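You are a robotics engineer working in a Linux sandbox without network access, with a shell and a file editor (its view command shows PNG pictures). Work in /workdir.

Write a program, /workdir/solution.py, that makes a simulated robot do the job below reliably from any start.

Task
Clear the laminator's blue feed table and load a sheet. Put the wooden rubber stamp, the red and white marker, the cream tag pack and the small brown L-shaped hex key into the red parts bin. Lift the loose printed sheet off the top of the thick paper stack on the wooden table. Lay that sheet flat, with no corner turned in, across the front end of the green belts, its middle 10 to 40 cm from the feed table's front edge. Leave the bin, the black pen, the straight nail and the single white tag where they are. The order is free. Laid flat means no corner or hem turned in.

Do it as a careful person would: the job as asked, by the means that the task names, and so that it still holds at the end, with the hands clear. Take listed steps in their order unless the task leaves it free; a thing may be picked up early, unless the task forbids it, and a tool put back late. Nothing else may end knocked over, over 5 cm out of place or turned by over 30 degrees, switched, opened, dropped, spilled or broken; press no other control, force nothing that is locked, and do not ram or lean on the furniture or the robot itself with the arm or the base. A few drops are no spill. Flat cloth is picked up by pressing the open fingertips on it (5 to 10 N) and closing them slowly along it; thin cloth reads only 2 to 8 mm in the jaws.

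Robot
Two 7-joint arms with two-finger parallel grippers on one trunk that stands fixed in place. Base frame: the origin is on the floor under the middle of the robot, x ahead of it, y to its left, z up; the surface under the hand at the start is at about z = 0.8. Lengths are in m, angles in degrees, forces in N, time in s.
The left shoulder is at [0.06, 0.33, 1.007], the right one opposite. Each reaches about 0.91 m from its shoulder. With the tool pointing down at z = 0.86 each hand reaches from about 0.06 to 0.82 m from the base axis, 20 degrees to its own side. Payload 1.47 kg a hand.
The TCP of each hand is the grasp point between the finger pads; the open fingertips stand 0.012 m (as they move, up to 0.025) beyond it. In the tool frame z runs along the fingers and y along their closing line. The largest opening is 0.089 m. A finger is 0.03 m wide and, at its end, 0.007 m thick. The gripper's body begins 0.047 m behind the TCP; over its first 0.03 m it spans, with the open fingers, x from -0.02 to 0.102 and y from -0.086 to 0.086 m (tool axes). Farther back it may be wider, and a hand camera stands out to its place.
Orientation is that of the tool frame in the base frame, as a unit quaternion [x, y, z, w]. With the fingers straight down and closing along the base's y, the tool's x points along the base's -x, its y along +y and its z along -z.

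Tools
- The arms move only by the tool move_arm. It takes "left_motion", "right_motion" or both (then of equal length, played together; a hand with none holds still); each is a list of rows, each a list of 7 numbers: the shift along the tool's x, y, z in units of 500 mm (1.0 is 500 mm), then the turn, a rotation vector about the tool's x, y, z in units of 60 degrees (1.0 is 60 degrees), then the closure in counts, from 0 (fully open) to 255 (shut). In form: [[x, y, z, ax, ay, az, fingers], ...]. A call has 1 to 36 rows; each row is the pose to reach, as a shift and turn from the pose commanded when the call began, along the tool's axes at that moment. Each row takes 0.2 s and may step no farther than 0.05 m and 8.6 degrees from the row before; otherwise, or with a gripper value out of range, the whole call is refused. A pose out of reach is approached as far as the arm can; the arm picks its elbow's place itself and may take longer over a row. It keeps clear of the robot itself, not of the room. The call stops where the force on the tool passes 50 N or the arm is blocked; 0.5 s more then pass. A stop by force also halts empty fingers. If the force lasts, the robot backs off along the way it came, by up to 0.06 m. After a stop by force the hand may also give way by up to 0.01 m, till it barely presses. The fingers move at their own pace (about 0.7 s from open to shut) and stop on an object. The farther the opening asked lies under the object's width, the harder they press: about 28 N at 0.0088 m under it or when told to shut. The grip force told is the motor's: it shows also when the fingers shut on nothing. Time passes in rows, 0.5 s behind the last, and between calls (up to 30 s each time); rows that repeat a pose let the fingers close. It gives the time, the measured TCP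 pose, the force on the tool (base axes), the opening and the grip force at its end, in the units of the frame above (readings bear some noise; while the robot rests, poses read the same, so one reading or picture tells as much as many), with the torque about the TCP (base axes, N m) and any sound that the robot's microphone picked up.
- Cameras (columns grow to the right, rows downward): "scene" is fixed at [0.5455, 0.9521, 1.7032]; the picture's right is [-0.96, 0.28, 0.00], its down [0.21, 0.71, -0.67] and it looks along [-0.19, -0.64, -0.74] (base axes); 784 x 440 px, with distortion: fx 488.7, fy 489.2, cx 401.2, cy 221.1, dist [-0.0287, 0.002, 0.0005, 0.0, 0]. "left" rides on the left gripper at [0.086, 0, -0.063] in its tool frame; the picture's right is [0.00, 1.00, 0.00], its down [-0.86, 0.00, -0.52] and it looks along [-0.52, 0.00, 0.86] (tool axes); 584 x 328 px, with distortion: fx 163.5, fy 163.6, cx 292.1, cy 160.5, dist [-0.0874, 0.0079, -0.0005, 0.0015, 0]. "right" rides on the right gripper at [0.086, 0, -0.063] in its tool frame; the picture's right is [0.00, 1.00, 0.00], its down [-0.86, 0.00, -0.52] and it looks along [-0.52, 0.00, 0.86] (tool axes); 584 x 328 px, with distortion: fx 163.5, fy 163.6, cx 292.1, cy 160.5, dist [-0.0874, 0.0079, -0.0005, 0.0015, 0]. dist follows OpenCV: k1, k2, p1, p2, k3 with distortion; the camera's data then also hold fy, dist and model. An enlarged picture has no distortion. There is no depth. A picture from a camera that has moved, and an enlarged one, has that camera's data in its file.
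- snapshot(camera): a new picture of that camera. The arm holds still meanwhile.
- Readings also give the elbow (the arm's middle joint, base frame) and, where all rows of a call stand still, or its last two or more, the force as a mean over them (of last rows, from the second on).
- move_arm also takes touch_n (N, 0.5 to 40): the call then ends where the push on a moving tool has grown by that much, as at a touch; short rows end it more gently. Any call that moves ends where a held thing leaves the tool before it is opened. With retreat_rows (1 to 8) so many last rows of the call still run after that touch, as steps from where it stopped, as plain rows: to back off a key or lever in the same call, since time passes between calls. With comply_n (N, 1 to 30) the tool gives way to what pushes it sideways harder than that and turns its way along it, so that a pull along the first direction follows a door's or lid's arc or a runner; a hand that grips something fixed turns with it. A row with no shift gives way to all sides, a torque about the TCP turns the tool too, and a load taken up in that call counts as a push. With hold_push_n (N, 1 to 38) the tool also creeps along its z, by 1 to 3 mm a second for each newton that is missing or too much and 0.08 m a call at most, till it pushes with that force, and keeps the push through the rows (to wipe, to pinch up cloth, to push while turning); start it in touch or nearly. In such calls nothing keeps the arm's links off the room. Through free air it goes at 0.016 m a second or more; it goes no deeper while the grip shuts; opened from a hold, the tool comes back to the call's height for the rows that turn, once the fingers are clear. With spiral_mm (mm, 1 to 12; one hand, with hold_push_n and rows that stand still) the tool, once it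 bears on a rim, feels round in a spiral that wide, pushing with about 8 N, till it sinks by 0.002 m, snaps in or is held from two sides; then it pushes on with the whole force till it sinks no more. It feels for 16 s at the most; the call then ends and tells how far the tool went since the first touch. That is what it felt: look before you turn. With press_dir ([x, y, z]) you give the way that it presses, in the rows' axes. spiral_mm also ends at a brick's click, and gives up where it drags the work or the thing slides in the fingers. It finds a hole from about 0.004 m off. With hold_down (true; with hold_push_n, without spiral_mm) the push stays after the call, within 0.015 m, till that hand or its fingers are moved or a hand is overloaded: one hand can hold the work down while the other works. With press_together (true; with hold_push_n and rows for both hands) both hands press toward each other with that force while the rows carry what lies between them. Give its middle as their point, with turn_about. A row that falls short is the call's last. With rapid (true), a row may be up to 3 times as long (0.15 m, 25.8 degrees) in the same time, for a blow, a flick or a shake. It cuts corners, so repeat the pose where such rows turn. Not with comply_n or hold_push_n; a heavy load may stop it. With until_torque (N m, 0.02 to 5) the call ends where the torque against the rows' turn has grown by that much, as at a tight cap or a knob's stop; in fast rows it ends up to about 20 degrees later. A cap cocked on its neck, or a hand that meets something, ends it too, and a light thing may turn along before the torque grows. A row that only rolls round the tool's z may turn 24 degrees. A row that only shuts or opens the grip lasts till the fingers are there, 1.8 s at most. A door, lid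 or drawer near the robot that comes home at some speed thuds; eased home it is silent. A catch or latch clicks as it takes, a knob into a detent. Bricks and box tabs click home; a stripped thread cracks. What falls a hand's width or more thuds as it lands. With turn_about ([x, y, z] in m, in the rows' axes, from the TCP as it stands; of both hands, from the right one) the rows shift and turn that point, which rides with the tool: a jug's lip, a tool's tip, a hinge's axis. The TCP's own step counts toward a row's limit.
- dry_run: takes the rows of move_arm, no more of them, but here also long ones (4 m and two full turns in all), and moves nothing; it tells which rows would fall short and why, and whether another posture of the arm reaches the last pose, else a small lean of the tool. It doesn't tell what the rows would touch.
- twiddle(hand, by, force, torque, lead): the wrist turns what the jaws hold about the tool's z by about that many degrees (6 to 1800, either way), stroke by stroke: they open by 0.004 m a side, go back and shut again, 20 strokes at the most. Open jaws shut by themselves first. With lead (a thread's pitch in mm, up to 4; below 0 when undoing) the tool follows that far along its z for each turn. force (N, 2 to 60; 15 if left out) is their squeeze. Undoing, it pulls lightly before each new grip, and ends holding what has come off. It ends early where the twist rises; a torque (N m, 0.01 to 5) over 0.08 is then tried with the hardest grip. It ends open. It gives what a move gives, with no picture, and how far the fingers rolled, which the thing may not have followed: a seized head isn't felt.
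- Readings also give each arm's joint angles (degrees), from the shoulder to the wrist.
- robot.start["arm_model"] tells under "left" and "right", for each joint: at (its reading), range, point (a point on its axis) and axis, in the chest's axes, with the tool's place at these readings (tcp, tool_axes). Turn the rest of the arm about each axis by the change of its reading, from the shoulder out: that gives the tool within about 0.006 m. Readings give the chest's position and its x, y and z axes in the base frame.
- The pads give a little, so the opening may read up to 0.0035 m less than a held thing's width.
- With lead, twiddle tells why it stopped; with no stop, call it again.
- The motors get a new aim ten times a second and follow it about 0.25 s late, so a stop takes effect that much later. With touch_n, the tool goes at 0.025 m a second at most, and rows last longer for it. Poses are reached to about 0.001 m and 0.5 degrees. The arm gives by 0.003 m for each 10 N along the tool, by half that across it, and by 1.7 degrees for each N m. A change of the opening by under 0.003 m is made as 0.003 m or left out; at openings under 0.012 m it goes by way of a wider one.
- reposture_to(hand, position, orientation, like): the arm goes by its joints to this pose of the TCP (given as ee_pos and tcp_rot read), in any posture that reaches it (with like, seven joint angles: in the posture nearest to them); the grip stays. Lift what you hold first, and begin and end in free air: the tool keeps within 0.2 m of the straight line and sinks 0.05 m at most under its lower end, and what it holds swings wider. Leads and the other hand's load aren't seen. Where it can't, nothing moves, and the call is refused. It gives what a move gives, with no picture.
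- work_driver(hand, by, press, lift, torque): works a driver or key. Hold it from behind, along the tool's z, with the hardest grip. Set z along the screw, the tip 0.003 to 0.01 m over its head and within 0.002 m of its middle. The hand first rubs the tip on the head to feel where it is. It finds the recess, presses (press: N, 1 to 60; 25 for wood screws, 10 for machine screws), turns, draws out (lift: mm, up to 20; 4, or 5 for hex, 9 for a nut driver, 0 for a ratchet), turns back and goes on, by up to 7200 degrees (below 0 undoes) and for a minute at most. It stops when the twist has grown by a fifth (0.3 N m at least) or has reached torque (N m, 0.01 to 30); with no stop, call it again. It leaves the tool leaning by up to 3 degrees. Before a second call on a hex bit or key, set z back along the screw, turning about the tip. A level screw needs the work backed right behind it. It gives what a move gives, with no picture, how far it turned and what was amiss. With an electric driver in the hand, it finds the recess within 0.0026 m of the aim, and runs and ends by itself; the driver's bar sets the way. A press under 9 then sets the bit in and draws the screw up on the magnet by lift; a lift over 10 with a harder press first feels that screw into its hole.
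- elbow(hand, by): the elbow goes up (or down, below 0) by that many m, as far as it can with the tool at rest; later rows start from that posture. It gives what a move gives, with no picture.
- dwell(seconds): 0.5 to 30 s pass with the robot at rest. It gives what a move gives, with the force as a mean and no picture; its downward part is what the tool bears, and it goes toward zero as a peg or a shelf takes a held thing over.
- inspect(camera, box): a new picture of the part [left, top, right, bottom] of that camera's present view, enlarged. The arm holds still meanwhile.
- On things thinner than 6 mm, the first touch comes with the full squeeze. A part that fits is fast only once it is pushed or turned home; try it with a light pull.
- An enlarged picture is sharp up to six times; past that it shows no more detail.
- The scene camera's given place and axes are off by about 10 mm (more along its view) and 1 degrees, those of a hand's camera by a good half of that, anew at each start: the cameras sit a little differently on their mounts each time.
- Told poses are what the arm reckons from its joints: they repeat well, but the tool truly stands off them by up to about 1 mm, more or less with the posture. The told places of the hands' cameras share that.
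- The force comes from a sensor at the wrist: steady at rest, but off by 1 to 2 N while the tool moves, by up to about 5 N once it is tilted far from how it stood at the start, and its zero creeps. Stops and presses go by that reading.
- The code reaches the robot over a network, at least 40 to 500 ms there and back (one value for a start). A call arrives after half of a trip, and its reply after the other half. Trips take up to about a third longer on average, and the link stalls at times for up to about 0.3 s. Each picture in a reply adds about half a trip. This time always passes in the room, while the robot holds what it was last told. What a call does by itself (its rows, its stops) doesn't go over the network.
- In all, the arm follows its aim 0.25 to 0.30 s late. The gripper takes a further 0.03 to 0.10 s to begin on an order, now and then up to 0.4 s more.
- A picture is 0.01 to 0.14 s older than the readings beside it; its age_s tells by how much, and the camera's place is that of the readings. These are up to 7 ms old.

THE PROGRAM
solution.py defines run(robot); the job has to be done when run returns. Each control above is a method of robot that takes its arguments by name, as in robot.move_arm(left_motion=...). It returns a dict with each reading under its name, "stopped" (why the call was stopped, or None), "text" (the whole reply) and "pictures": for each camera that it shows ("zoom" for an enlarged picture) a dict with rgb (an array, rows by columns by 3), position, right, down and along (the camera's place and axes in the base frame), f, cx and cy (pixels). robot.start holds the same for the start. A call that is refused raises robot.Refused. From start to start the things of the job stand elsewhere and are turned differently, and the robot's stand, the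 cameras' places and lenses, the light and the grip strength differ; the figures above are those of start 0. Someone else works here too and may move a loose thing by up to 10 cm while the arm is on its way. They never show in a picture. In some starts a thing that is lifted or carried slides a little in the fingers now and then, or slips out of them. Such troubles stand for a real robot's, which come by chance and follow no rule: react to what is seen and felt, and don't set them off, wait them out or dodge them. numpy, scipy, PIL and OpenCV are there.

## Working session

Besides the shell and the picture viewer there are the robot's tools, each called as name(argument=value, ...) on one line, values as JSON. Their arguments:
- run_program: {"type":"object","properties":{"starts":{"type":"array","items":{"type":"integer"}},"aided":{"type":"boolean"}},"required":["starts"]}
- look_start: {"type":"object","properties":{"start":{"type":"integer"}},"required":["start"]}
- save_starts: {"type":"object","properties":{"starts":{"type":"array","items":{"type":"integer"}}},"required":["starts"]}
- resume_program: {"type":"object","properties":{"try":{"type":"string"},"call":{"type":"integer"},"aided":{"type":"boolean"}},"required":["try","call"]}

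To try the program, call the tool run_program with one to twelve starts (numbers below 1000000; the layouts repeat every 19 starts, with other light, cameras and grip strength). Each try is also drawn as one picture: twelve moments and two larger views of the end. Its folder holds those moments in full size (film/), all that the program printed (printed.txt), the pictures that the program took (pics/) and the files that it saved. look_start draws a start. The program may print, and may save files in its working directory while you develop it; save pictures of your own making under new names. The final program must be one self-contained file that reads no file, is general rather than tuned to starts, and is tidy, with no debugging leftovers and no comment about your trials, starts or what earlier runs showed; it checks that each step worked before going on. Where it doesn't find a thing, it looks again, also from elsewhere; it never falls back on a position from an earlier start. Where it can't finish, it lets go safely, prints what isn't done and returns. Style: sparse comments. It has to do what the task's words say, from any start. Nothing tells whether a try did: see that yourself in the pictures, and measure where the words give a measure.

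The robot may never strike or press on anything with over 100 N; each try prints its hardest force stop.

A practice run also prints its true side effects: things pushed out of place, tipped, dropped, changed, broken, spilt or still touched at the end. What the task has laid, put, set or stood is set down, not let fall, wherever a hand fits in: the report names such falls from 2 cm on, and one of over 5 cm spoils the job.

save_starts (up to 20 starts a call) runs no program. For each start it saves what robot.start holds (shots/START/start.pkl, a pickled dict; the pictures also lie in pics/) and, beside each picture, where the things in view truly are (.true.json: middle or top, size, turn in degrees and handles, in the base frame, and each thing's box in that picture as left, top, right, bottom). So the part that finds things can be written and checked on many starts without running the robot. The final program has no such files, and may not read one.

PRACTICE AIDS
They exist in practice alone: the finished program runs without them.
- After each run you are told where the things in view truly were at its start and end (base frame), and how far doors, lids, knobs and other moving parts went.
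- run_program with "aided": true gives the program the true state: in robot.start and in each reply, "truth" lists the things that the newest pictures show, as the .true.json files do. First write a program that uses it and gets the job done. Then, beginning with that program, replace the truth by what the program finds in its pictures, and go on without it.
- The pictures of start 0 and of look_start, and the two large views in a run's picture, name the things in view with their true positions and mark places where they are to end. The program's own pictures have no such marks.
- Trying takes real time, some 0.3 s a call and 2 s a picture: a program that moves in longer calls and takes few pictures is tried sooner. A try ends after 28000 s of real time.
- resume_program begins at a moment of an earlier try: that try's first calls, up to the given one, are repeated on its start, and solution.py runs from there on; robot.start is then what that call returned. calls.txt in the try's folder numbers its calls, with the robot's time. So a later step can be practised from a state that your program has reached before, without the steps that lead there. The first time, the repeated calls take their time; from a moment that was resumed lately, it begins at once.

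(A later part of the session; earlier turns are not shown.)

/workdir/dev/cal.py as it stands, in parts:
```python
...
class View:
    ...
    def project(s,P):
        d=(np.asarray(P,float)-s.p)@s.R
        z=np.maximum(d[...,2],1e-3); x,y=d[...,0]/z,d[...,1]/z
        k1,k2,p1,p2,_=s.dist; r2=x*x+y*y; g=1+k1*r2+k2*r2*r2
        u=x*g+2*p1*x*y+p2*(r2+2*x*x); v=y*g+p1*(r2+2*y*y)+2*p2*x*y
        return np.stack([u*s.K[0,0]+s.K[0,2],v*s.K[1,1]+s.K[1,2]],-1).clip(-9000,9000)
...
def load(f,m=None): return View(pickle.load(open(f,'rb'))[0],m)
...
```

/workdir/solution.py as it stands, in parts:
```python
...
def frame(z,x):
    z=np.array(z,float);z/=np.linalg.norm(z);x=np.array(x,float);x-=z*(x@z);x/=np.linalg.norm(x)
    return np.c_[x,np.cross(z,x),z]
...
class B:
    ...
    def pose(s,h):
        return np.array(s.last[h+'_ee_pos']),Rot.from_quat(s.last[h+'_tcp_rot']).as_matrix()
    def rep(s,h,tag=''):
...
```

View /workdir/m.png

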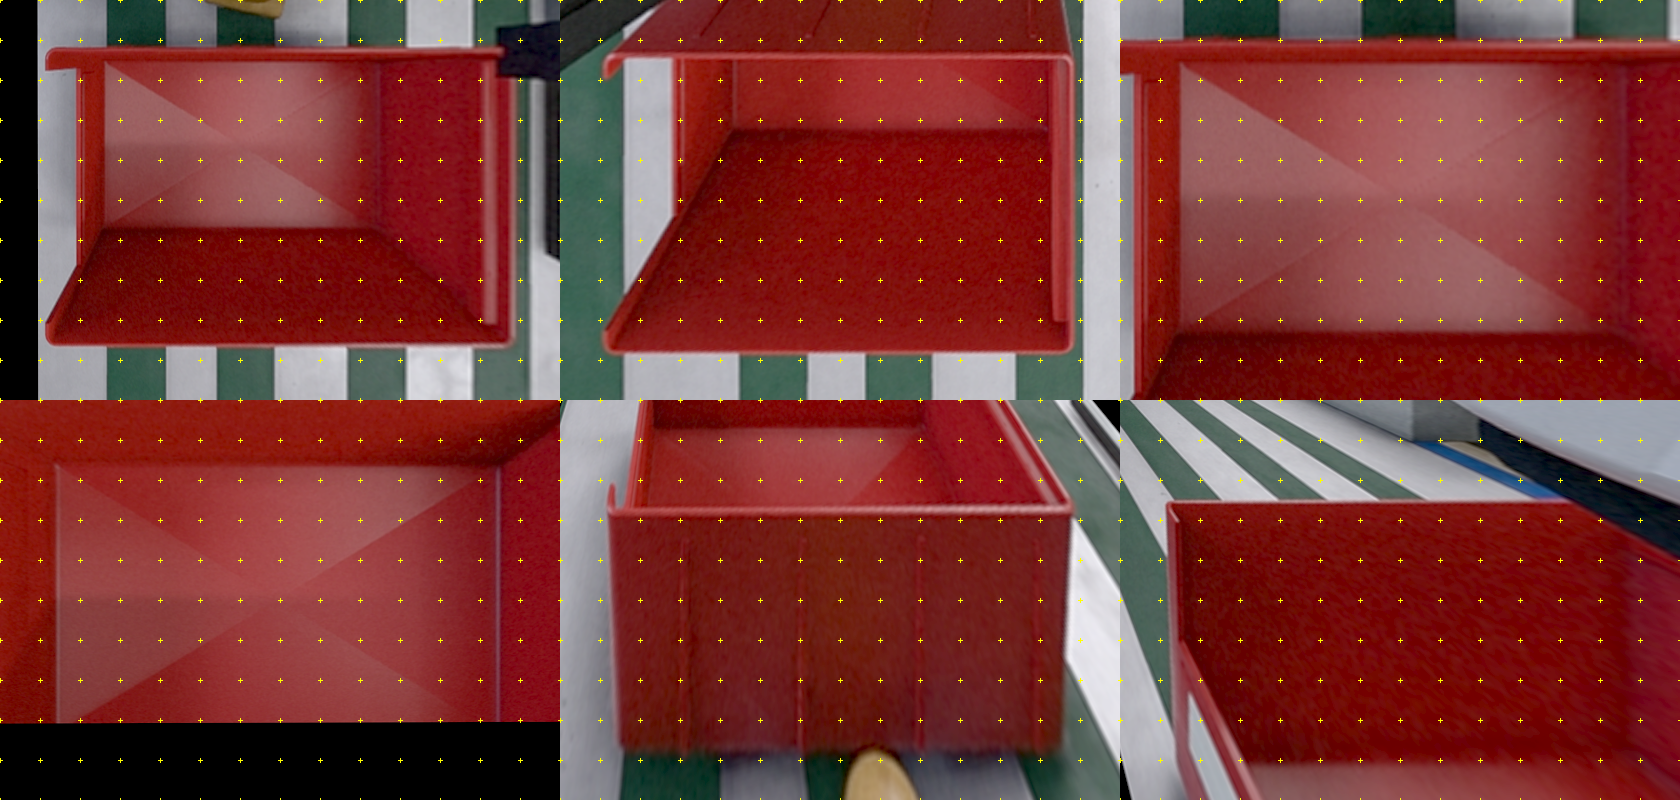

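```bash
cd /workdir; cat > dev/g3.py <<'E'
import sys; sys.path.insert(0,'/workdir/dev')
from cal import *
m=np.load('/workdir/dev/m12.npy')
def plane(v,o,ea,eb,na,nb,res):
    A,Bb=np.meshgrid((np.arange(na)-na/2)*res,(np.arange(nb)-nb/2)*res)
    P=np.array(o)+A[...,None]*np.array(ea)+Bb[...,None]*np.array(eb)
    uv=v.project(P).astype(np.float32)
    im=cv2.remap(v.rgb,uv[...,0],uv[...,1],cv2.INTER_CUBIC)
    im=(255*(im/255.)**0.7).astype(np.uint8)
    for k in range(0,600,40):
        for j in range(0,600,40): cv2.drawMarker(im,(k,j),(0,255,255) if (k,j)!=(na//2,nb//2) else (255,0,0),0,5)
    return im
R='/workdir/runs/'
def ax(y): a=np.radians(y); return [np.cos(a),np.sin(a),0],[-np.sin(a),np.cos(a),0]
L=lambda n: load(R+n+'.pkl',m)
a=plane(L('003_start12/v0_hex'),[0.385,-0.059,0.803],*ax(-31),400,320,0.00025)
b=plane(L('003_start12/v1_rub'),[0.608,0.113,0.822],*ax(77),400,320,0.00025)
c=plane(L('003_start12/v2_rub'),[0.608,0.113,0.84],ax(77)[0],[0,0,-1],400,320,0.00025)
d=plane(L('003_start12/v1_rub'),[0.608,0.113,0.862],*ax(77),400,320,0.00025)
e=plane(L('004_start12/w1z'),[0.531,-0.029,0.809],*ax(7),400,320,0.0005)
f=plane(L('004_start12/w1z'),[0.428,0.187,0.837],*ax(-124),400,320,0.0005)
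g=plane(L('003_start12/v0_rub'),[0.608,0.113,0.84],ax(77)[0],[0,0,-1],400,320,0.00025)
h=plane(L('003_start12/v0_par'),[0.531,-0.029,0.809],*ax(7),400,320,0.0005)
cv2.imwrite('/workdir/m.png',np.vstack([np.hstack([a,b,c,d]),np.hstack([e,f,g,h])])[:,:,::-1])
E
python3 dev/g3.py
cat > dev/place0.py <<'E'
import numpy as np
from scipy.spatial.transform import Rotation as Rot
from scipy.optimize import differential_evolution
np.set_printoptions(precision=3,suppress=True,linewidth=200)
def line(a,b,s=0.007): return np.linspace(a,b,int(np.linalg.norm(np.subtract(a,b))/s)+2)
def tip(w): return -0.030+np.sqrt(0.055**2-(w/2-0.009)**2)
def hand(w):
    t=tip(w); b=np.arcsin((w/2-0.009)/0.055)+np.radians(27.8); ey,ez=0.035+0.056*np.sin(b),-0.091+0.056*np.cos(b)
    P=[]
    for sx in(-1,1):
        for sy in(-1,1):
            pts=np.array([(0.016,w/2,t),(0.016,w/2+0.007,t),(0.016,w/2+0.013,t-0.009),(0.016,w/2+0.014,t-0.04),(0.012,ey-0.004,ez+0.005),(0.009,ey,ez),(0.009,0.045,-0.09)])*[sx,sy,1]
            P+=[line(a,c) for a,c in zip(pts,pts[1:])]
            pts=np.array([(0.022,0.048,-0.048),(0.03,0.049,-0.1),(0.036,0.04,-0.15),(0.03,0.03,-0.2)])*[sx,sy,1]
            P+=[line(a,c) for a,c in zip(pts,pts[1:])]
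        P+=[line((-0.058,sx*0.02,-0.08),(-0.058,sx*0.02,-0.12)),line((-0.058,sx*0.02,-0.08),(-0.03,sx*0.02,-0.08))]
        pts=np.array([(0.035,0.006,-0.108),(0.075,0.014,-0.072),(0.097,0.014,-0.058),(0.11,0.014,-0.08)])*[1,sx,1]
        P+=[line(a,c) for a,c in zip(pts,pts[1:])]
    return np.vstack(P)
def bin_gap(P):
    x,y,z=abs(P[...,0]),P[...,1],P[...,2]
    side=np.maximum(0.0675+0.036*(z-0.805)-x,z-0.927)
    back=np.maximum(np.where(z>0.89,0.099,0.109)-y,z-0.927)
    front=np.maximum(y+0.108,z-0.862)
    post=np.maximum(np.maximum(0.062-x,y+0.11),z-0.927)
    return np.minimum(np.minimum(side,back),np.minimum(front,post))
def reach(p,R):
    z=R[...,2]; d=p-0.247*z-[0.06,0.33,1.007]; al=(d*z).sum(-1)
    return 0.649-np.hypot(al,np.linalg.norm(d-al[...,None]*z,axis=-1)-0.076)
def solve(binxy,size,w,tipz,drop,yawr,off,pit=35):
    H=hand(w); O=np.array([(a*size[0]/2,b*size[1]/2,0.005) for a in(-1,1) for b in(-1,1)])
    def ev(a):
        x,y,yaw,pitch,roll,o=a
        Ro=Rot.from_euler('ZX',np.c_[yaw,roll],degrees=True).as_matrix()
        Rg=np.diag([1,-1,-1])@Rot.from_euler('y',pitch[:,None],degrees=True).as_matrix()
        R=Ro@Rg
        c=np.c_[x,y,np.full_like(x,0.805+drop+tipz)]
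        tp=c+Ro[...,0]*o[:,None]+np.c_[0*x,0*x,0.016*abs(np.sin(np.radians(pitch)))]
        p=tp-tip(w)*R[...,2]
        g=bin_gap(p[:,None]+H@R.transpose(0,2,1)).min(1)
        go=bin_gap(c[:,None]+O@Ro.transpose(0,2,1)).min(1)
        r=reach(p+[*binxy,0],R)
        return g,go,r
    def f(a):
        g,go,r=ev(a); return -np.minimum(np.minimum(g,go),r-0.008)+1e-5*abs(a[3])+2e-5*abs(a[4])
    r=differential_evolution(f,[(-0.06,0.06),(-0.1,0.1),yawr,(-pit,pit),(-12,12),(-off,off)],vectorized=True,updating='deferred',popsize=25,maxiter=120,seed=0,polish=False,tol=1e-4)
    return r.x,np.ravel(ev(r.x[:,None]))*1000
if __name__=='__main__':
  print(len(hand(0.03)))
  for b in [(0.73,0.11),(0.78,0.06)]:
    for n,size,w,tipz,off in [('marker',(0.135,0.02),0.024,0.002,0.03),('pack',(0.092,0.039),0.045,0.018,0.02),('key',(0.07,0.03),0.012,0.001,0.01)]:
        for drop in (0,0.012):
            for yr in [(-135,-45),(-45,45),(45,135)]:
                print(b,n,drop,yr,*solve(b,size,w,tipz,drop,yr,off))
E
time python3 dev/place0.py
```

```text
292
(0.73, 0.11) marker 0 (-135, -45) [  0.01   -0.033 -60.376  17.931  -5.702  -0.012] [10.359 11.721 47.82 ]
(0.73, 0.11) marker 0 (-45, 45) [  0.006  -0.026 -44.949  32.191 -10.377   0.03 ] [ 5.857  6.058 80.742]
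(0.73, 0.11) marker 0 (45, 135) [ 0.01   0.011 60.869  9.858  0.057 -0.009] [10.044 16.127 18.886]
(0.73, 0.11) marker 0.012 (-135, -45) [ -0.006   0.01  -59.341  14.686  -3.146   0.023] [11.174 19.201 47.313]
(0.73, 0.11) marker 0.012 (-45, 45) [ 0.     0.033 44.987 26.664 11.956  0.029] [11.358 12.243 20.355]
(0.73, 0.11) marker 0.012 (45, 135) [ 0.012  0.018 59.682 10.491  0.042 -0.012] [10.955 13.112 20.297]
(0.73, 0.11) pack 0 (-135, -45) [  -0.008   -0.024 -129.567   23.458   11.953   -0.002] [10.225 14.968 18.24 ]
(0.73, 0.11) pack 0 (-45, 45) [  0.009  -0.037 -37.951  20.469  -3.996   0.02 ] [10.456 10.557 57.672]
(0.73, 0.11) pack 0 (45, 135) [-0.004  0.048 49.408 24.003 11.931  0.019] [10.901 14.71  19.658]
(0.73, 0.11) pack 0.012 (-135, -45) [ -0.008  -0.005 -45.034  17.211 -11.954   0.019] [13.89  15.203 47.396]
(0.73, 0.11) pack 0.012 (-45, 45) [  0.004  -0.005 -32.029  17.381 -10.366   0.02 ] [15.101 15.104 53.909]
(0.73, 0.11) pack 0.012 (45, 135) [-0.007  0.035 45.033 15.335  7.817  0.019] [13.432 16.658 21.431]
(0.73, 0.11) key 0 (-135, -45) [  0.002   0.003 -64.782   3.984  -0.123  -0.001] [13.261 36.888 27.961]
(0.73, 0.11) key 0 (-45, 45) [  0.025  -0.026 -44.996  31.889  -6.837   0.01 ] [ 6.567  6.581 84.706]
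(0.73, 0.11) key 0 (45, 135) [ 0.001 -0.034 65.385 -4.745 -4.12   0.003] [13.19  36.414 21.221]
(0.73, 0.11) key 0.012 (-135, -45) [  0.013  -0.043 -89.987   0.064  10.958  -0.002] [12.954 29.836 37.558]
(0.73, 0.11) key 0.012 (-45, 45) [ 0.017  0.059 44.995 28.365 11.941  0.01 ] [12.172 14.752 25.95 ]
(0.73, 0.11) key 0.012 (45, 135) [  0.013  -0.05   89.997   0.01  -10.96    0.005] [12.954 22.639 35.825]
(0.78, 0.06) marker 0 (-135, -45) [  0.013  -0.01  -82.498  28.305  11.997   0.029] [ 7.941 29.812 23.147]
(0.78, 0.06) marker 0 (-45, 45) [  0.006  -0.032 -44.992  32.486 -10.524   0.03 ] [ 6.022  6.032 18.508]
(0.78, 0.06) marker 0 (45, 135) [  0.013  -0.029  97.473 -28.288 -11.996  -0.028] [ 7.94  10.859 17.843]
(0.78, 0.06) marker 0.012 (-135, -45) [  0.014  -0.01  -82.154  29.502  12.      0.028] [ 8.408 29.473 24.707]
(0.78, 0.06) marker 0.012 (-45, 45) [  0.004   0.016 -44.998  23.237  -1.741   0.03 ] [ 9.148  9.141 17.156]
(0.78, 0.06) marker 0.012 (45, 135) [  0.013  -0.028  97.803 -29.142 -12.     -0.03 ] [ 8.398 11.323 18.495]
(0.78, 0.06) pack 0 (-135, -45) [  0.011   0.018 -45.1    20.545   1.062   0.018] [ 8.812 11.389 17.008]
(0.78, 0.06) pack 0 (-45, 45) [  0.012   0.024 -42.06   19.923   2.303   0.019] [ 9.036  9.088 17.044]
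(0.78, 0.06) pack 0 (45, 135) [  0.024  -0.031 119.14  -19.797  -6.442   0.01 ] [ 4.048  5.503 12.322]
(0.78, 0.06) pack 0.012 (-135, -45) [  0.01    0.007 -48.475  23.068  -1.972   0.013] [10.247 13.752 18.313]
(0.78, 0.06) pack 0.012 (-45, 45) [  0.01    0.01  -40.475  24.096  -4.627   0.02 ] [10.537 10.665 18.617]
(0.78, 0.06) pack 0.012 (45, 135) [  0.022  -0.022 119.006 -17.508 -11.871  -0.004] [ 5.225  8.77  13.308]
(0.78, 0.06) key 0 (-135, -45) [  0.012  -0.046 -84.892  34.999   9.386  -0.002] [12.184 25.672 20.181]
(0.78, 0.06) key 0 (-45, 45) [  0.025  -0.05  -44.99   31.884  -6.821   0.01 ] [ 6.568  6.57  16.517]
(0.78, 0.06) key 0 (45, 135) [  0.014  -0.057  95.655 -34.969 -10.208   0.003] [11.866 15.124 19.902]
(0.78, 0.06) key 0.012 (-135, -45) [  0.013  -0.042 -84.727  34.861   9.688   0.002] [12.512 29.971 20.555]
(0.78, 0.06) key 0.012 (-45, 45) [  0.023   0.012 -44.963  21.217   2.873   0.009] [ 9.742 10.201 17.762]
(0.78, 0.06) key 0.012 (45, 135) [  0.013  -0.047  95.806 -34.996 -10.419  -0.007] [12.214 24.999 20.245]
real	0m12.820s
user	0m9.599s
sys	0m3.420s
```

View /workdir/m.png

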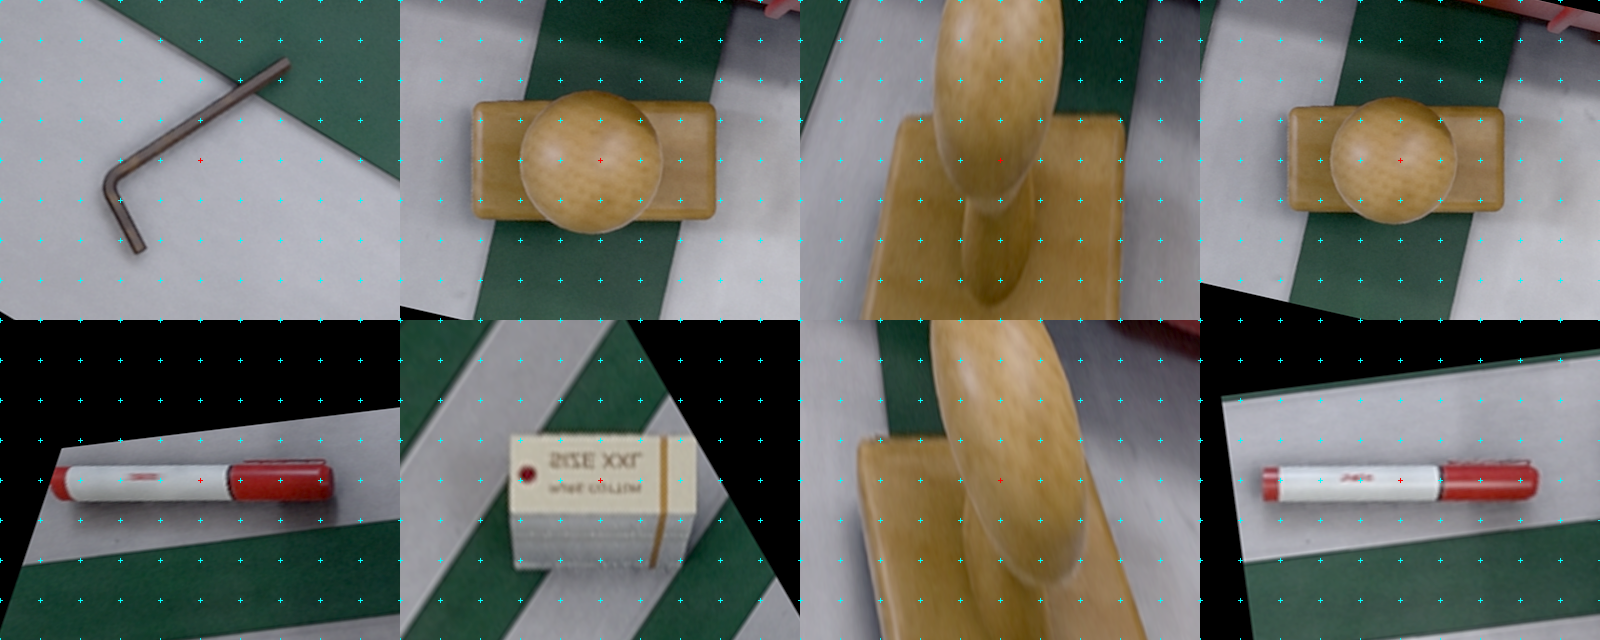

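```bash
cd /workdir; mkdir -p src; cat > src/a_head.py <<'E'
"""Clears the laminator's feed table into the parts bin and lays the loose sheet across the belts."""
import cv2
import numpy as np
from scipy import ndimage as ndi
from scipy.optimize import differential_evolution, least_squares, minimize
from scipy.spatial.transform import Rotation as Rot

TABLE = 0.801
UP = np.array([0.0, 0.0, 1.0])
SHOULDER = {"left": np.array([0.06, 0.33, 1.007]), "right": np.array([0.06, -0.33, 1.007])}
OPEN = 0.089


class Trouble(Exception):
    """A step that cannot be carried out."""


def turn(axes, *degrees):
    angles = np.stack(np.broadcast_arrays(*degrees), -1)
    return Rot.from_euler(axes, angles, degrees=True).as_matrix()


def wrap(angle, period=360.0):
    return (angle + period / 2) % period - period / 2


def facing(yaw, pitch=0.0):
    """Tool axes with the fingers down and the camera on the side `yaw`; pitch raises the camera."""
    return turn("ZXY", yaw, 180.0, pitch)


def heading(vector):
    return np.degrees(np.arctan2(vector[..., 1], vector[..., 0]))


def line(a, b, spacing=0.007):
    return np.linspace(a, b, int(np.linalg.norm(np.subtract(a, b)) / spacing) + 2)


E
cat > src/b_arm.py <<'E'
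# ---------------------------------------------------------------- arms

class Arm:
    """Moves one hand to poses given in the base frame."""

    def __init__(self, robot, side):
        self.robot, self.side = robot, side
        self.reply = robot.start
        self.width = OPEN
        self.p, self.R = self.measured()

    def read(self, name):
        return self.reply[f"{self.side}_{name}"]

    def measured(self):
        return np.array(self.read("ee_pos")), Rot.from_quat(self.read("tcp_rot")).as_matrix()

    def settle(self, p, R):
        """Takes (p, R) as the commanded pose if the hand got there, else the measured pose."""
        q, S = self.measured()
        miss, twist = np.linalg.norm(q - p), np.degrees(Rot.from_matrix(R.T @ S).magnitude())
        stopped = self.reply["stopped"]
        self.p, self.R = (q, S) if stopped or miss > 0.003 or twist > 1.5 else (p, R)
        return not stopped and miss < 0.008 and twist < 3

    def rows(self, poses):
        count = int(np.clip(round(255 * (1 - self.width / OPEN)), 0, 255))
        return [[*(self.R.T @ (p - self.p) / 0.5).tolist(),
                 *(Rot.from_matrix(self.R.T @ R).as_rotvec(degrees=True) / 60).tolist(), count] for p, R in poses]

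    def play(self, poses, **options):
        for i in range(0, len(poses), 36):
            part = poses[i:i + 36]
            self.reply = self.robot.move_arm(**{f"{self.side}_motion": self.rows(part)}, **options)
            if not self.settle(*part[-1]):
                return False
        return True

    def steps(self, start, end, step):
        """Poses along a straight line; the wrist rolls the way round that keeps off its limit."""
        (p0, R0), (p1, R1) = start, end
        swing = 0.0
        if max(R0[2, 2], R1[2, 2]) < -0.6:
            out = [heading(p - SHOULDER[self.side]) for p in (p0, p1)]
            yaw = [o + wrap(heading(R[:, 0]) - o) for o, R in zip(out, (R0, R1))]
            swing = yaw[1] - yaw[0] if Rot.from_matrix(R0.T @ R1).magnitude() > 0.6 else 0.0
        rest = Rot.from_matrix(R0.T @ turn("Z", -swing) @ R1).as_rotvec()
        angle = abs(swing) + np.degrees(np.linalg.norm(rest))
        n = int(max(np.linalg.norm(p1 - p0) / step, angle / min(8.0, 250 * step + 1))) + 1
        return [(p0 + (p1 - p0) * k, turn("Z", swing * k) @ R0 @ Rot.from_rotvec(rest * k).as_matrix())
                for k in np.arange(1, n + 1) / n]

    def follow(self, waypoints, step=0.04, **options):
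        poses = [(self.p, self.R)]
        for p, R in waypoints:
            poses += self.steps(poses[-1], (np.asarray(p, float), R), step)
        return self.play(poses[1:] + poses[-1:], **options)

    def move(self, p, R=None, step=0.04, **options):
        return self.follow([(p, self.R if R is None else R)], step, **options)

    def grip(self, width):
        """Sets the jaws and returns the opening that they reach."""
        self.width = width
        self.play([(self.p, self.R)] * 4)
        return self.read("opening")

    def reposture(self, p, R, like):
        try:
            self.reply = self.robot.reposture_to(hand=self.side, position=np.asarray(p, float).tolist(),
                                                 orientation=Rot.from_matrix(R).as_quat().tolist(), like=like)
        except self.robot.Refused:
            return self.move(p, R)
        return self.settle(np.asarray(p, float), R)


E
cat > src/c_view.py <<'E'
# ---------------------------------------------------------------- pictures

class View:
    """A picture with its camera; `mount` is the camera's shift and turn from its told place."""

    def __init__(self, picture, mount=np.zeros(6)):
        self.rgb = picture["rgb"]
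        self.h, self.w = self.rgb.shape[:2]
        self.focal = np.array([picture["f"], picture.get("fy", picture["f"])])
        self.centre = np.array([picture["cx"], picture["cy"]])
        self.dist = np.array(picture.get("dist", np.zeros(5)), float)
        axes = np.c_[picture["right"], picture["down"], picture["along"]]
        self.told = np.array(picture["position"], float), Rot.from_matrix(axes).as_matrix()
        self.correct(mount)

    def correct(self, mount):
        p, R = self.told
        self.p, self.R = p + R @ mount[:3], R @ Rot.from_rotvec(mount[3:6]).as_matrix()

    def project(self, points):
        d = (np.asarray(points, float) - self.p) @ self.R
        depth = np.maximum(d[..., 2], 1e-3)
        x, y = (d[..., 0] / depth).clip(-9, 9), (d[..., 1] / depth).clip(-9, 9)
        k1, k2, p1, p2, _ = self.dist
        r2 = x * x + y * y
        gain = 1 + k1 * r2 + k2 * r2 * r2
        u = x * gain + 2 * p1 * x * y + p2 * (r2 + 2 * x * x)
        v = y * gain + 2 * p2 * x * y + p1 * (r2 + 2 * y * y)
        return (np.stack([u, v], -1) * self.focal + self.centre).clip(-9000, 9000)

    def rays(self, pixels):
        flat = ((np.asarray(pixels, float) - self.centre) / self.focal).reshape(-1, 1, 2)
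        flat = cv2.undistortPointsIter(flat, np.eye(3), self.dist, None, None, (3, 30, 1e-8)).reshape(-1, 2)
        return np.c_[flat, np.ones(len(flat))]

    def on_plane(self, pixels, z):
        d = self.rays(pixels) @ self.R.T
        return self.p + d * (z - self.p[2]) / np.minimum(d[:, 2:], -1e-3)

    def overhead(self, image, xs, ys, z):
        """The image as seen from above on the plane z: rows run along x, columns along y."""
        uv = self.project(np.stack(np.broadcast_arrays(xs[:, None], ys, z), -1)).astype(np.float32)
        return cv2.remap(image.astype(np.float32), uv[..., 0], uv[..., 1], cv2.INTER_LINEAR)

    def box(self, points):
        uv = self.project(points)
        size = [self.w - 1, self.h - 1]
        return np.r_[uv.min(0).clip(0, size), uv.max(0).clip(0, size)].tolist()


E
cat > dev/e4.py <<'E'
import pickle
def cube(c,s): return np.array([np.add(c,np.multiply(s,(a,b,d))/2) for a in(-1,1) for b in(-1,1) for d in(-1,1)])
def run(robot):
    L,Rr=Arm(robot,'left'),Arm(robot,'right')
    T={t['name']:t for t in robot.start['truth']}
    x0,y0,_=T['feed belts']['top']; xf=x0-0.25
    D={'truth':T}
    def snap(n,*zs):
        pic=robot.snapshot(camera='left')['pictures']['left']; D[n]=(pic,L.p,L.R,L.width); v=View(pic)
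        for i,z in enumerate(zs):
            D[f'{n}z{i}']=(robot.inspect(camera='left',box=v.box(z))['pictures']['zoom'],L.p,L.R,L.width)
    print(Rr.move([0.3,-0.5,1.25]))
    tile=lambda y: cube([xf+0.27,y0+y,0.81],[0.44,0.24,0.02])
    print(L.reposture([xf+0.27,y0-0.06,1.12],facing(-90,20),[30,-10,0,100,0,90,-50]),L.read('joint angles'))
    snap('A',tile(-0.2),tile(-0.03))
    print(L.move([xf+0.42,y0,1.06],facing(-10,35)),L.read('joint angles'))
    snap('C',cube([xf+0.54,y0,0.865],[0.17,0.26,0.13]))
    print(L.move([xf+0.27,y0+0.1,1.12],facing(90,20)),L.read('joint angles'))
    snap('B',tile(0.16))
    print(L.move([xf+0.25,y0+0.3,1.3],facing(0,20)),L.read('joint angles'))
    snap('S1')
    print(L.move([xf+0.25,y0+0.22,1.25],facing(-80,0)),L.read('joint angles'))
    snap('S2')
    print(L.move([xf+0.25,y0,1.0],facing(-150,0)),L.read('joint angles'))
    snap('D')
    pickle.dump(D,open('D.pkl','wb'))
E
cat src/a_head.py src/b_arm.py src/c_view.py dev/e4.py > solution.py
```

```text
(no output)
```

run_program(starts=[13,1], aided=true)

```text
start 13: the program crashed; ended at 0 s after 1 calls; force stops 0; side effects: none; picture: runs/005_start13/film.png
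truly, at the start (base frame, m): rubber stamp middle [0.522, 0.218, 0.84], turned 151.0 degrees; parts bin middle [0.78, 0.06, 0.864], turned 0.0 degrees; hex key middle [0.363, 0.067, 0.803], turned -172.0 degrees; outsize tag pack middle [0.493, 0.125, 0.819], turned -165.0 degrees; marker pen middle [0.555, -0.089, 0.809], turned -27.0 degrees; printed sheet middle [0.445, 0.661, 1.048], its own corners [[0.25, 0.855, 1.048], [0.341, 0.407, 1.048], [0.64, 0.468, 1.048], [0.549, 0.916, 1.048]], 100% lying open; feed belts top [0.49, 0.065, 0.802], turned -90.0 degrees; front belt roller middle [0.304, 0.066, 0.774], turned to 0.0 degrees (shut 0.0, open 360.0)
truly, at the end (base frame, m): rubber stamp middle [0.522, 0.218, 0.84], turned 151.0 degrees; parts bin middle [0.78, 0.06, 0.864], turned 0.0 degrees; hex key middle [0.363, 0.067, 0.803], turned -172.0 degrees; outsize tag pack middle [0.493, 0.125, 0.819], turned -165.0 degrees; marker pen middle [0.555, -0.089, 0.809], turned -27.0 degrees; printed sheet middle [0.445, 0.661, 1.048], its own corners [[0.25, 0.855, 1.048], [0.341, 0.407, 1.048], [0.64, 0.468, 1.048], [0.549, 0.916, 1.048]], 100% lying open; feed belts top [0.49, 0.065, 0.802], turned -90.0 degrees; front belt roller middle [0.304, 0.066, 0.774], turned to 0.0 degrees (shut 0.0, open 360.0)
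truly, parts that move: front belt roller turns from 0 (shut) to 360 (open) degrees: 0 at the start, 0 to 0 on the way, 0 at the end
Traceback (most recent call last):
  File "solution.py", line 177, in run
    print(Rr.move([0.3,-0.5,1.25]))
          ~~~~~~~^^^^^^^^^^^^^^^^^
  File "solution.py", line 99, in move
    return self.follow([(p, self.R if R is None else R)], step, **options)
           ~~~~~~~~~~~^^^^^^^^^^^^^^^^^^^^^^^^^^^^^^^^^^^^^^^^^^^^^^^^^^^^
  File "solution.py", line 96, in follow
    return self.play(poses[1:] + poses[-1:], **options)
           ~~~~~~~~~^^^^^^^^^^^^^^^^^^^^^^^^^^^^^^^^^^^
  File "solution.py", line 73, in play
    self.reply = self.robot.move_arm(**{f"{self.side}_motion": self.rows(part)}, **options)
                 ~~~~~~~~~~~~~~~~~~~^^^^^^^^^^^^^^^^^^^^^^^^^^^^^^^^^^^^^^^^^^^^^^^^^^^^^^^
Refused: a row must be a list of 7 entries

start 1: the program crashed; ended at 0 s after 1 calls; force stops 0; side effects: none; picture: runs/005_start1/film.png
truly, at the start (base frame, m): rubber stamp middle [0.5, 0.326, 0.84], turned -81.0 degrees; parts bin middle [0.73, 0.21, 0.864], turned 0.0 degrees; hex key middle [0.587, 0.32, 0.803], turned -29.0 degrees; outsize tag pack middle [0.322, 0.209, 0.819], turned -11.0 degrees; marker pen middle [0.468, 0.05, 0.809], turned 161.0 degrees; printed sheet middle [0.395, 0.811, 1.048], its own corners [[0.2, 1.005, 1.048], [0.291, 0.557, 1.048], [0.59, 0.618, 1.048], [0.499, 1.066, 1.048]], 100% lying open; feed belts top [0.44, 0.215, 0.802], turned -90.0 degrees
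truly, at the end (base frame, m): rubber stamp middle [0.5, 0.326, 0.84], turned -81.0 degrees; parts bin middle [0.73, 0.21, 0.864], turned 0.0 degrees; hex key middle [0.587, 0.32, 0.803], turned -29.0 degrees; outsize tag pack middle [0.322, 0.209, 0.819], turned -11.0 degrees; marker pen middle [0.468, 0.05, 0.809], turned 161.0 degrees; printed sheet middle [0.395, 0.811, 1.048], its own corners [[0.2, 1.005, 1.048], [0.291, 0.557, 1.048], [0.59, 0.618, 1.048], [0.499, 1.066, 1.048]], 100% lying open; feed belts top [0.44, 0.215, 0.802], turned -90.0 degrees
Traceback (most recent call last):
  File "solution.py", line 177, in run
    print(Rr.move([0.3,-0.5,1.25]))
          ~~~~~~~^^^^^^^^^^^^^^^^^
  File "solution.py", line 99, in move
    return self.follow([(p, self.R if R is None else R)], step, **options)
           ~~~~~~~~~~~^^^^^^^^^^^^^^^^^^^^^^^^^^^^^^^^^^^^^^^^^^^^^^^^^^^^
  File "solution.py", line 96, in follow
    return self.play(poses[1:] + poses[-1:], **options)
           ~~~~~~~~~^^^^^^^^^^^^^^^^^^^^^^^^^^^^^^^^^^^
  File "solution.py", line 73, in play
    self.reply = self.robot.move_arm(**{f"{self.side}_motion": self.rows(part)}, **options)
                 ~~~~~~~~~~~~~~~~~~~^^^^^^^^^^^^^^^^^^^^^^^^^^^^^^^^^^^^^^^^^^^^^^^^^^^^^^^
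Refused: a row must be a list of 7 entries
```

```bash
cd /workdir; python3 - <<'E'
s=open('src/a_head.py').read()
s=s.replace("""    return Rot.from_euler(axes, angles, degrees=True).as_matrix()
""","""    matrices = Rot.from_euler(axes, angles.reshape(-1, len(axes)), degrees=True).as_matrix()
    return matrices.reshape(*angles.shape[:-1], 3, 3)
""")
open('src/a_head.py','w').write(s)
s=open('dev/e4.py').read()
s=s.replace("def run(robot):","def run(robot):\n    import sys; sys.stdout=open('log.txt','w',1)")
open('dev/e4.py','w').write(s)
E
cat > dev/stub.py <<'E'
import pickle,json,runpy,sys,numpy as np,os
from scipy.spatial.transform import Rotation as Rot
class Stub:
    class Refused(Exception): pass
    def __init__(s,i=0):
        s.start=pickle.load(open(f'/workdir/shots/{i}/start.pkl','rb'))
        s.start['truth']=json.load(open(f'/workdir/shots/{i}/pics/000_left.true.json'))['things']
        s.st=dict(s.start)
    def move_arm(s,**k):
        for h in('left','right'):
            if h+'_motion' in k:
                rows=np.array(json.loads(json.dumps(k[h+'_motion']))); assert rows.shape[1]==7 and len(rows)<=36
                a=np.vstack([np.zeros(7),rows]); assert np.linalg.norm(np.diff(a[:,:3],axis=0),axis=1).max()<=0.1001
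                r=Rot.from_rotvec(a[:,3:6]*60,degrees=True); assert np.degrees((r[:-1].inv()*r[1:]).magnitude()).max()<8.6
                R=Rot.from_quat(s.st[h+'_tcp_rot'])
                s.st[h+'_ee_pos']=list(s.st[h+'_ee_pos']+R.apply(rows[-1,:3]*0.5)); s.st[h+'_tcp_rot']=list((R*r[-1]).as_quat())
        return dict(s.st)
    def reposture_to(s,hand,position,orientation,like=None):
        s.st[hand+'_ee_pos']=position; s.st[hand+'_tcp_rot']=orientation; return dict(s.st)
    def snapshot(s,camera): return dict(s.st)
    def inspect(s,camera,box): json.dumps(box); return {**s.st,'pictures':{'zoom':s.start['pictures'][camera]}}
if __name__=='__main__':
    os.makedirs('/tmp/stub',exist_ok=True); os.chdir('/tmp/stub')
    runpy.run_path('/workdir/solution.py')['run'](Stub())
E
cat src/a_head.py src/b_arm.py src/c_view.py dev/e4.py > solution.py; python3 dev/stub.py && echo ok
```

```text
ok
```

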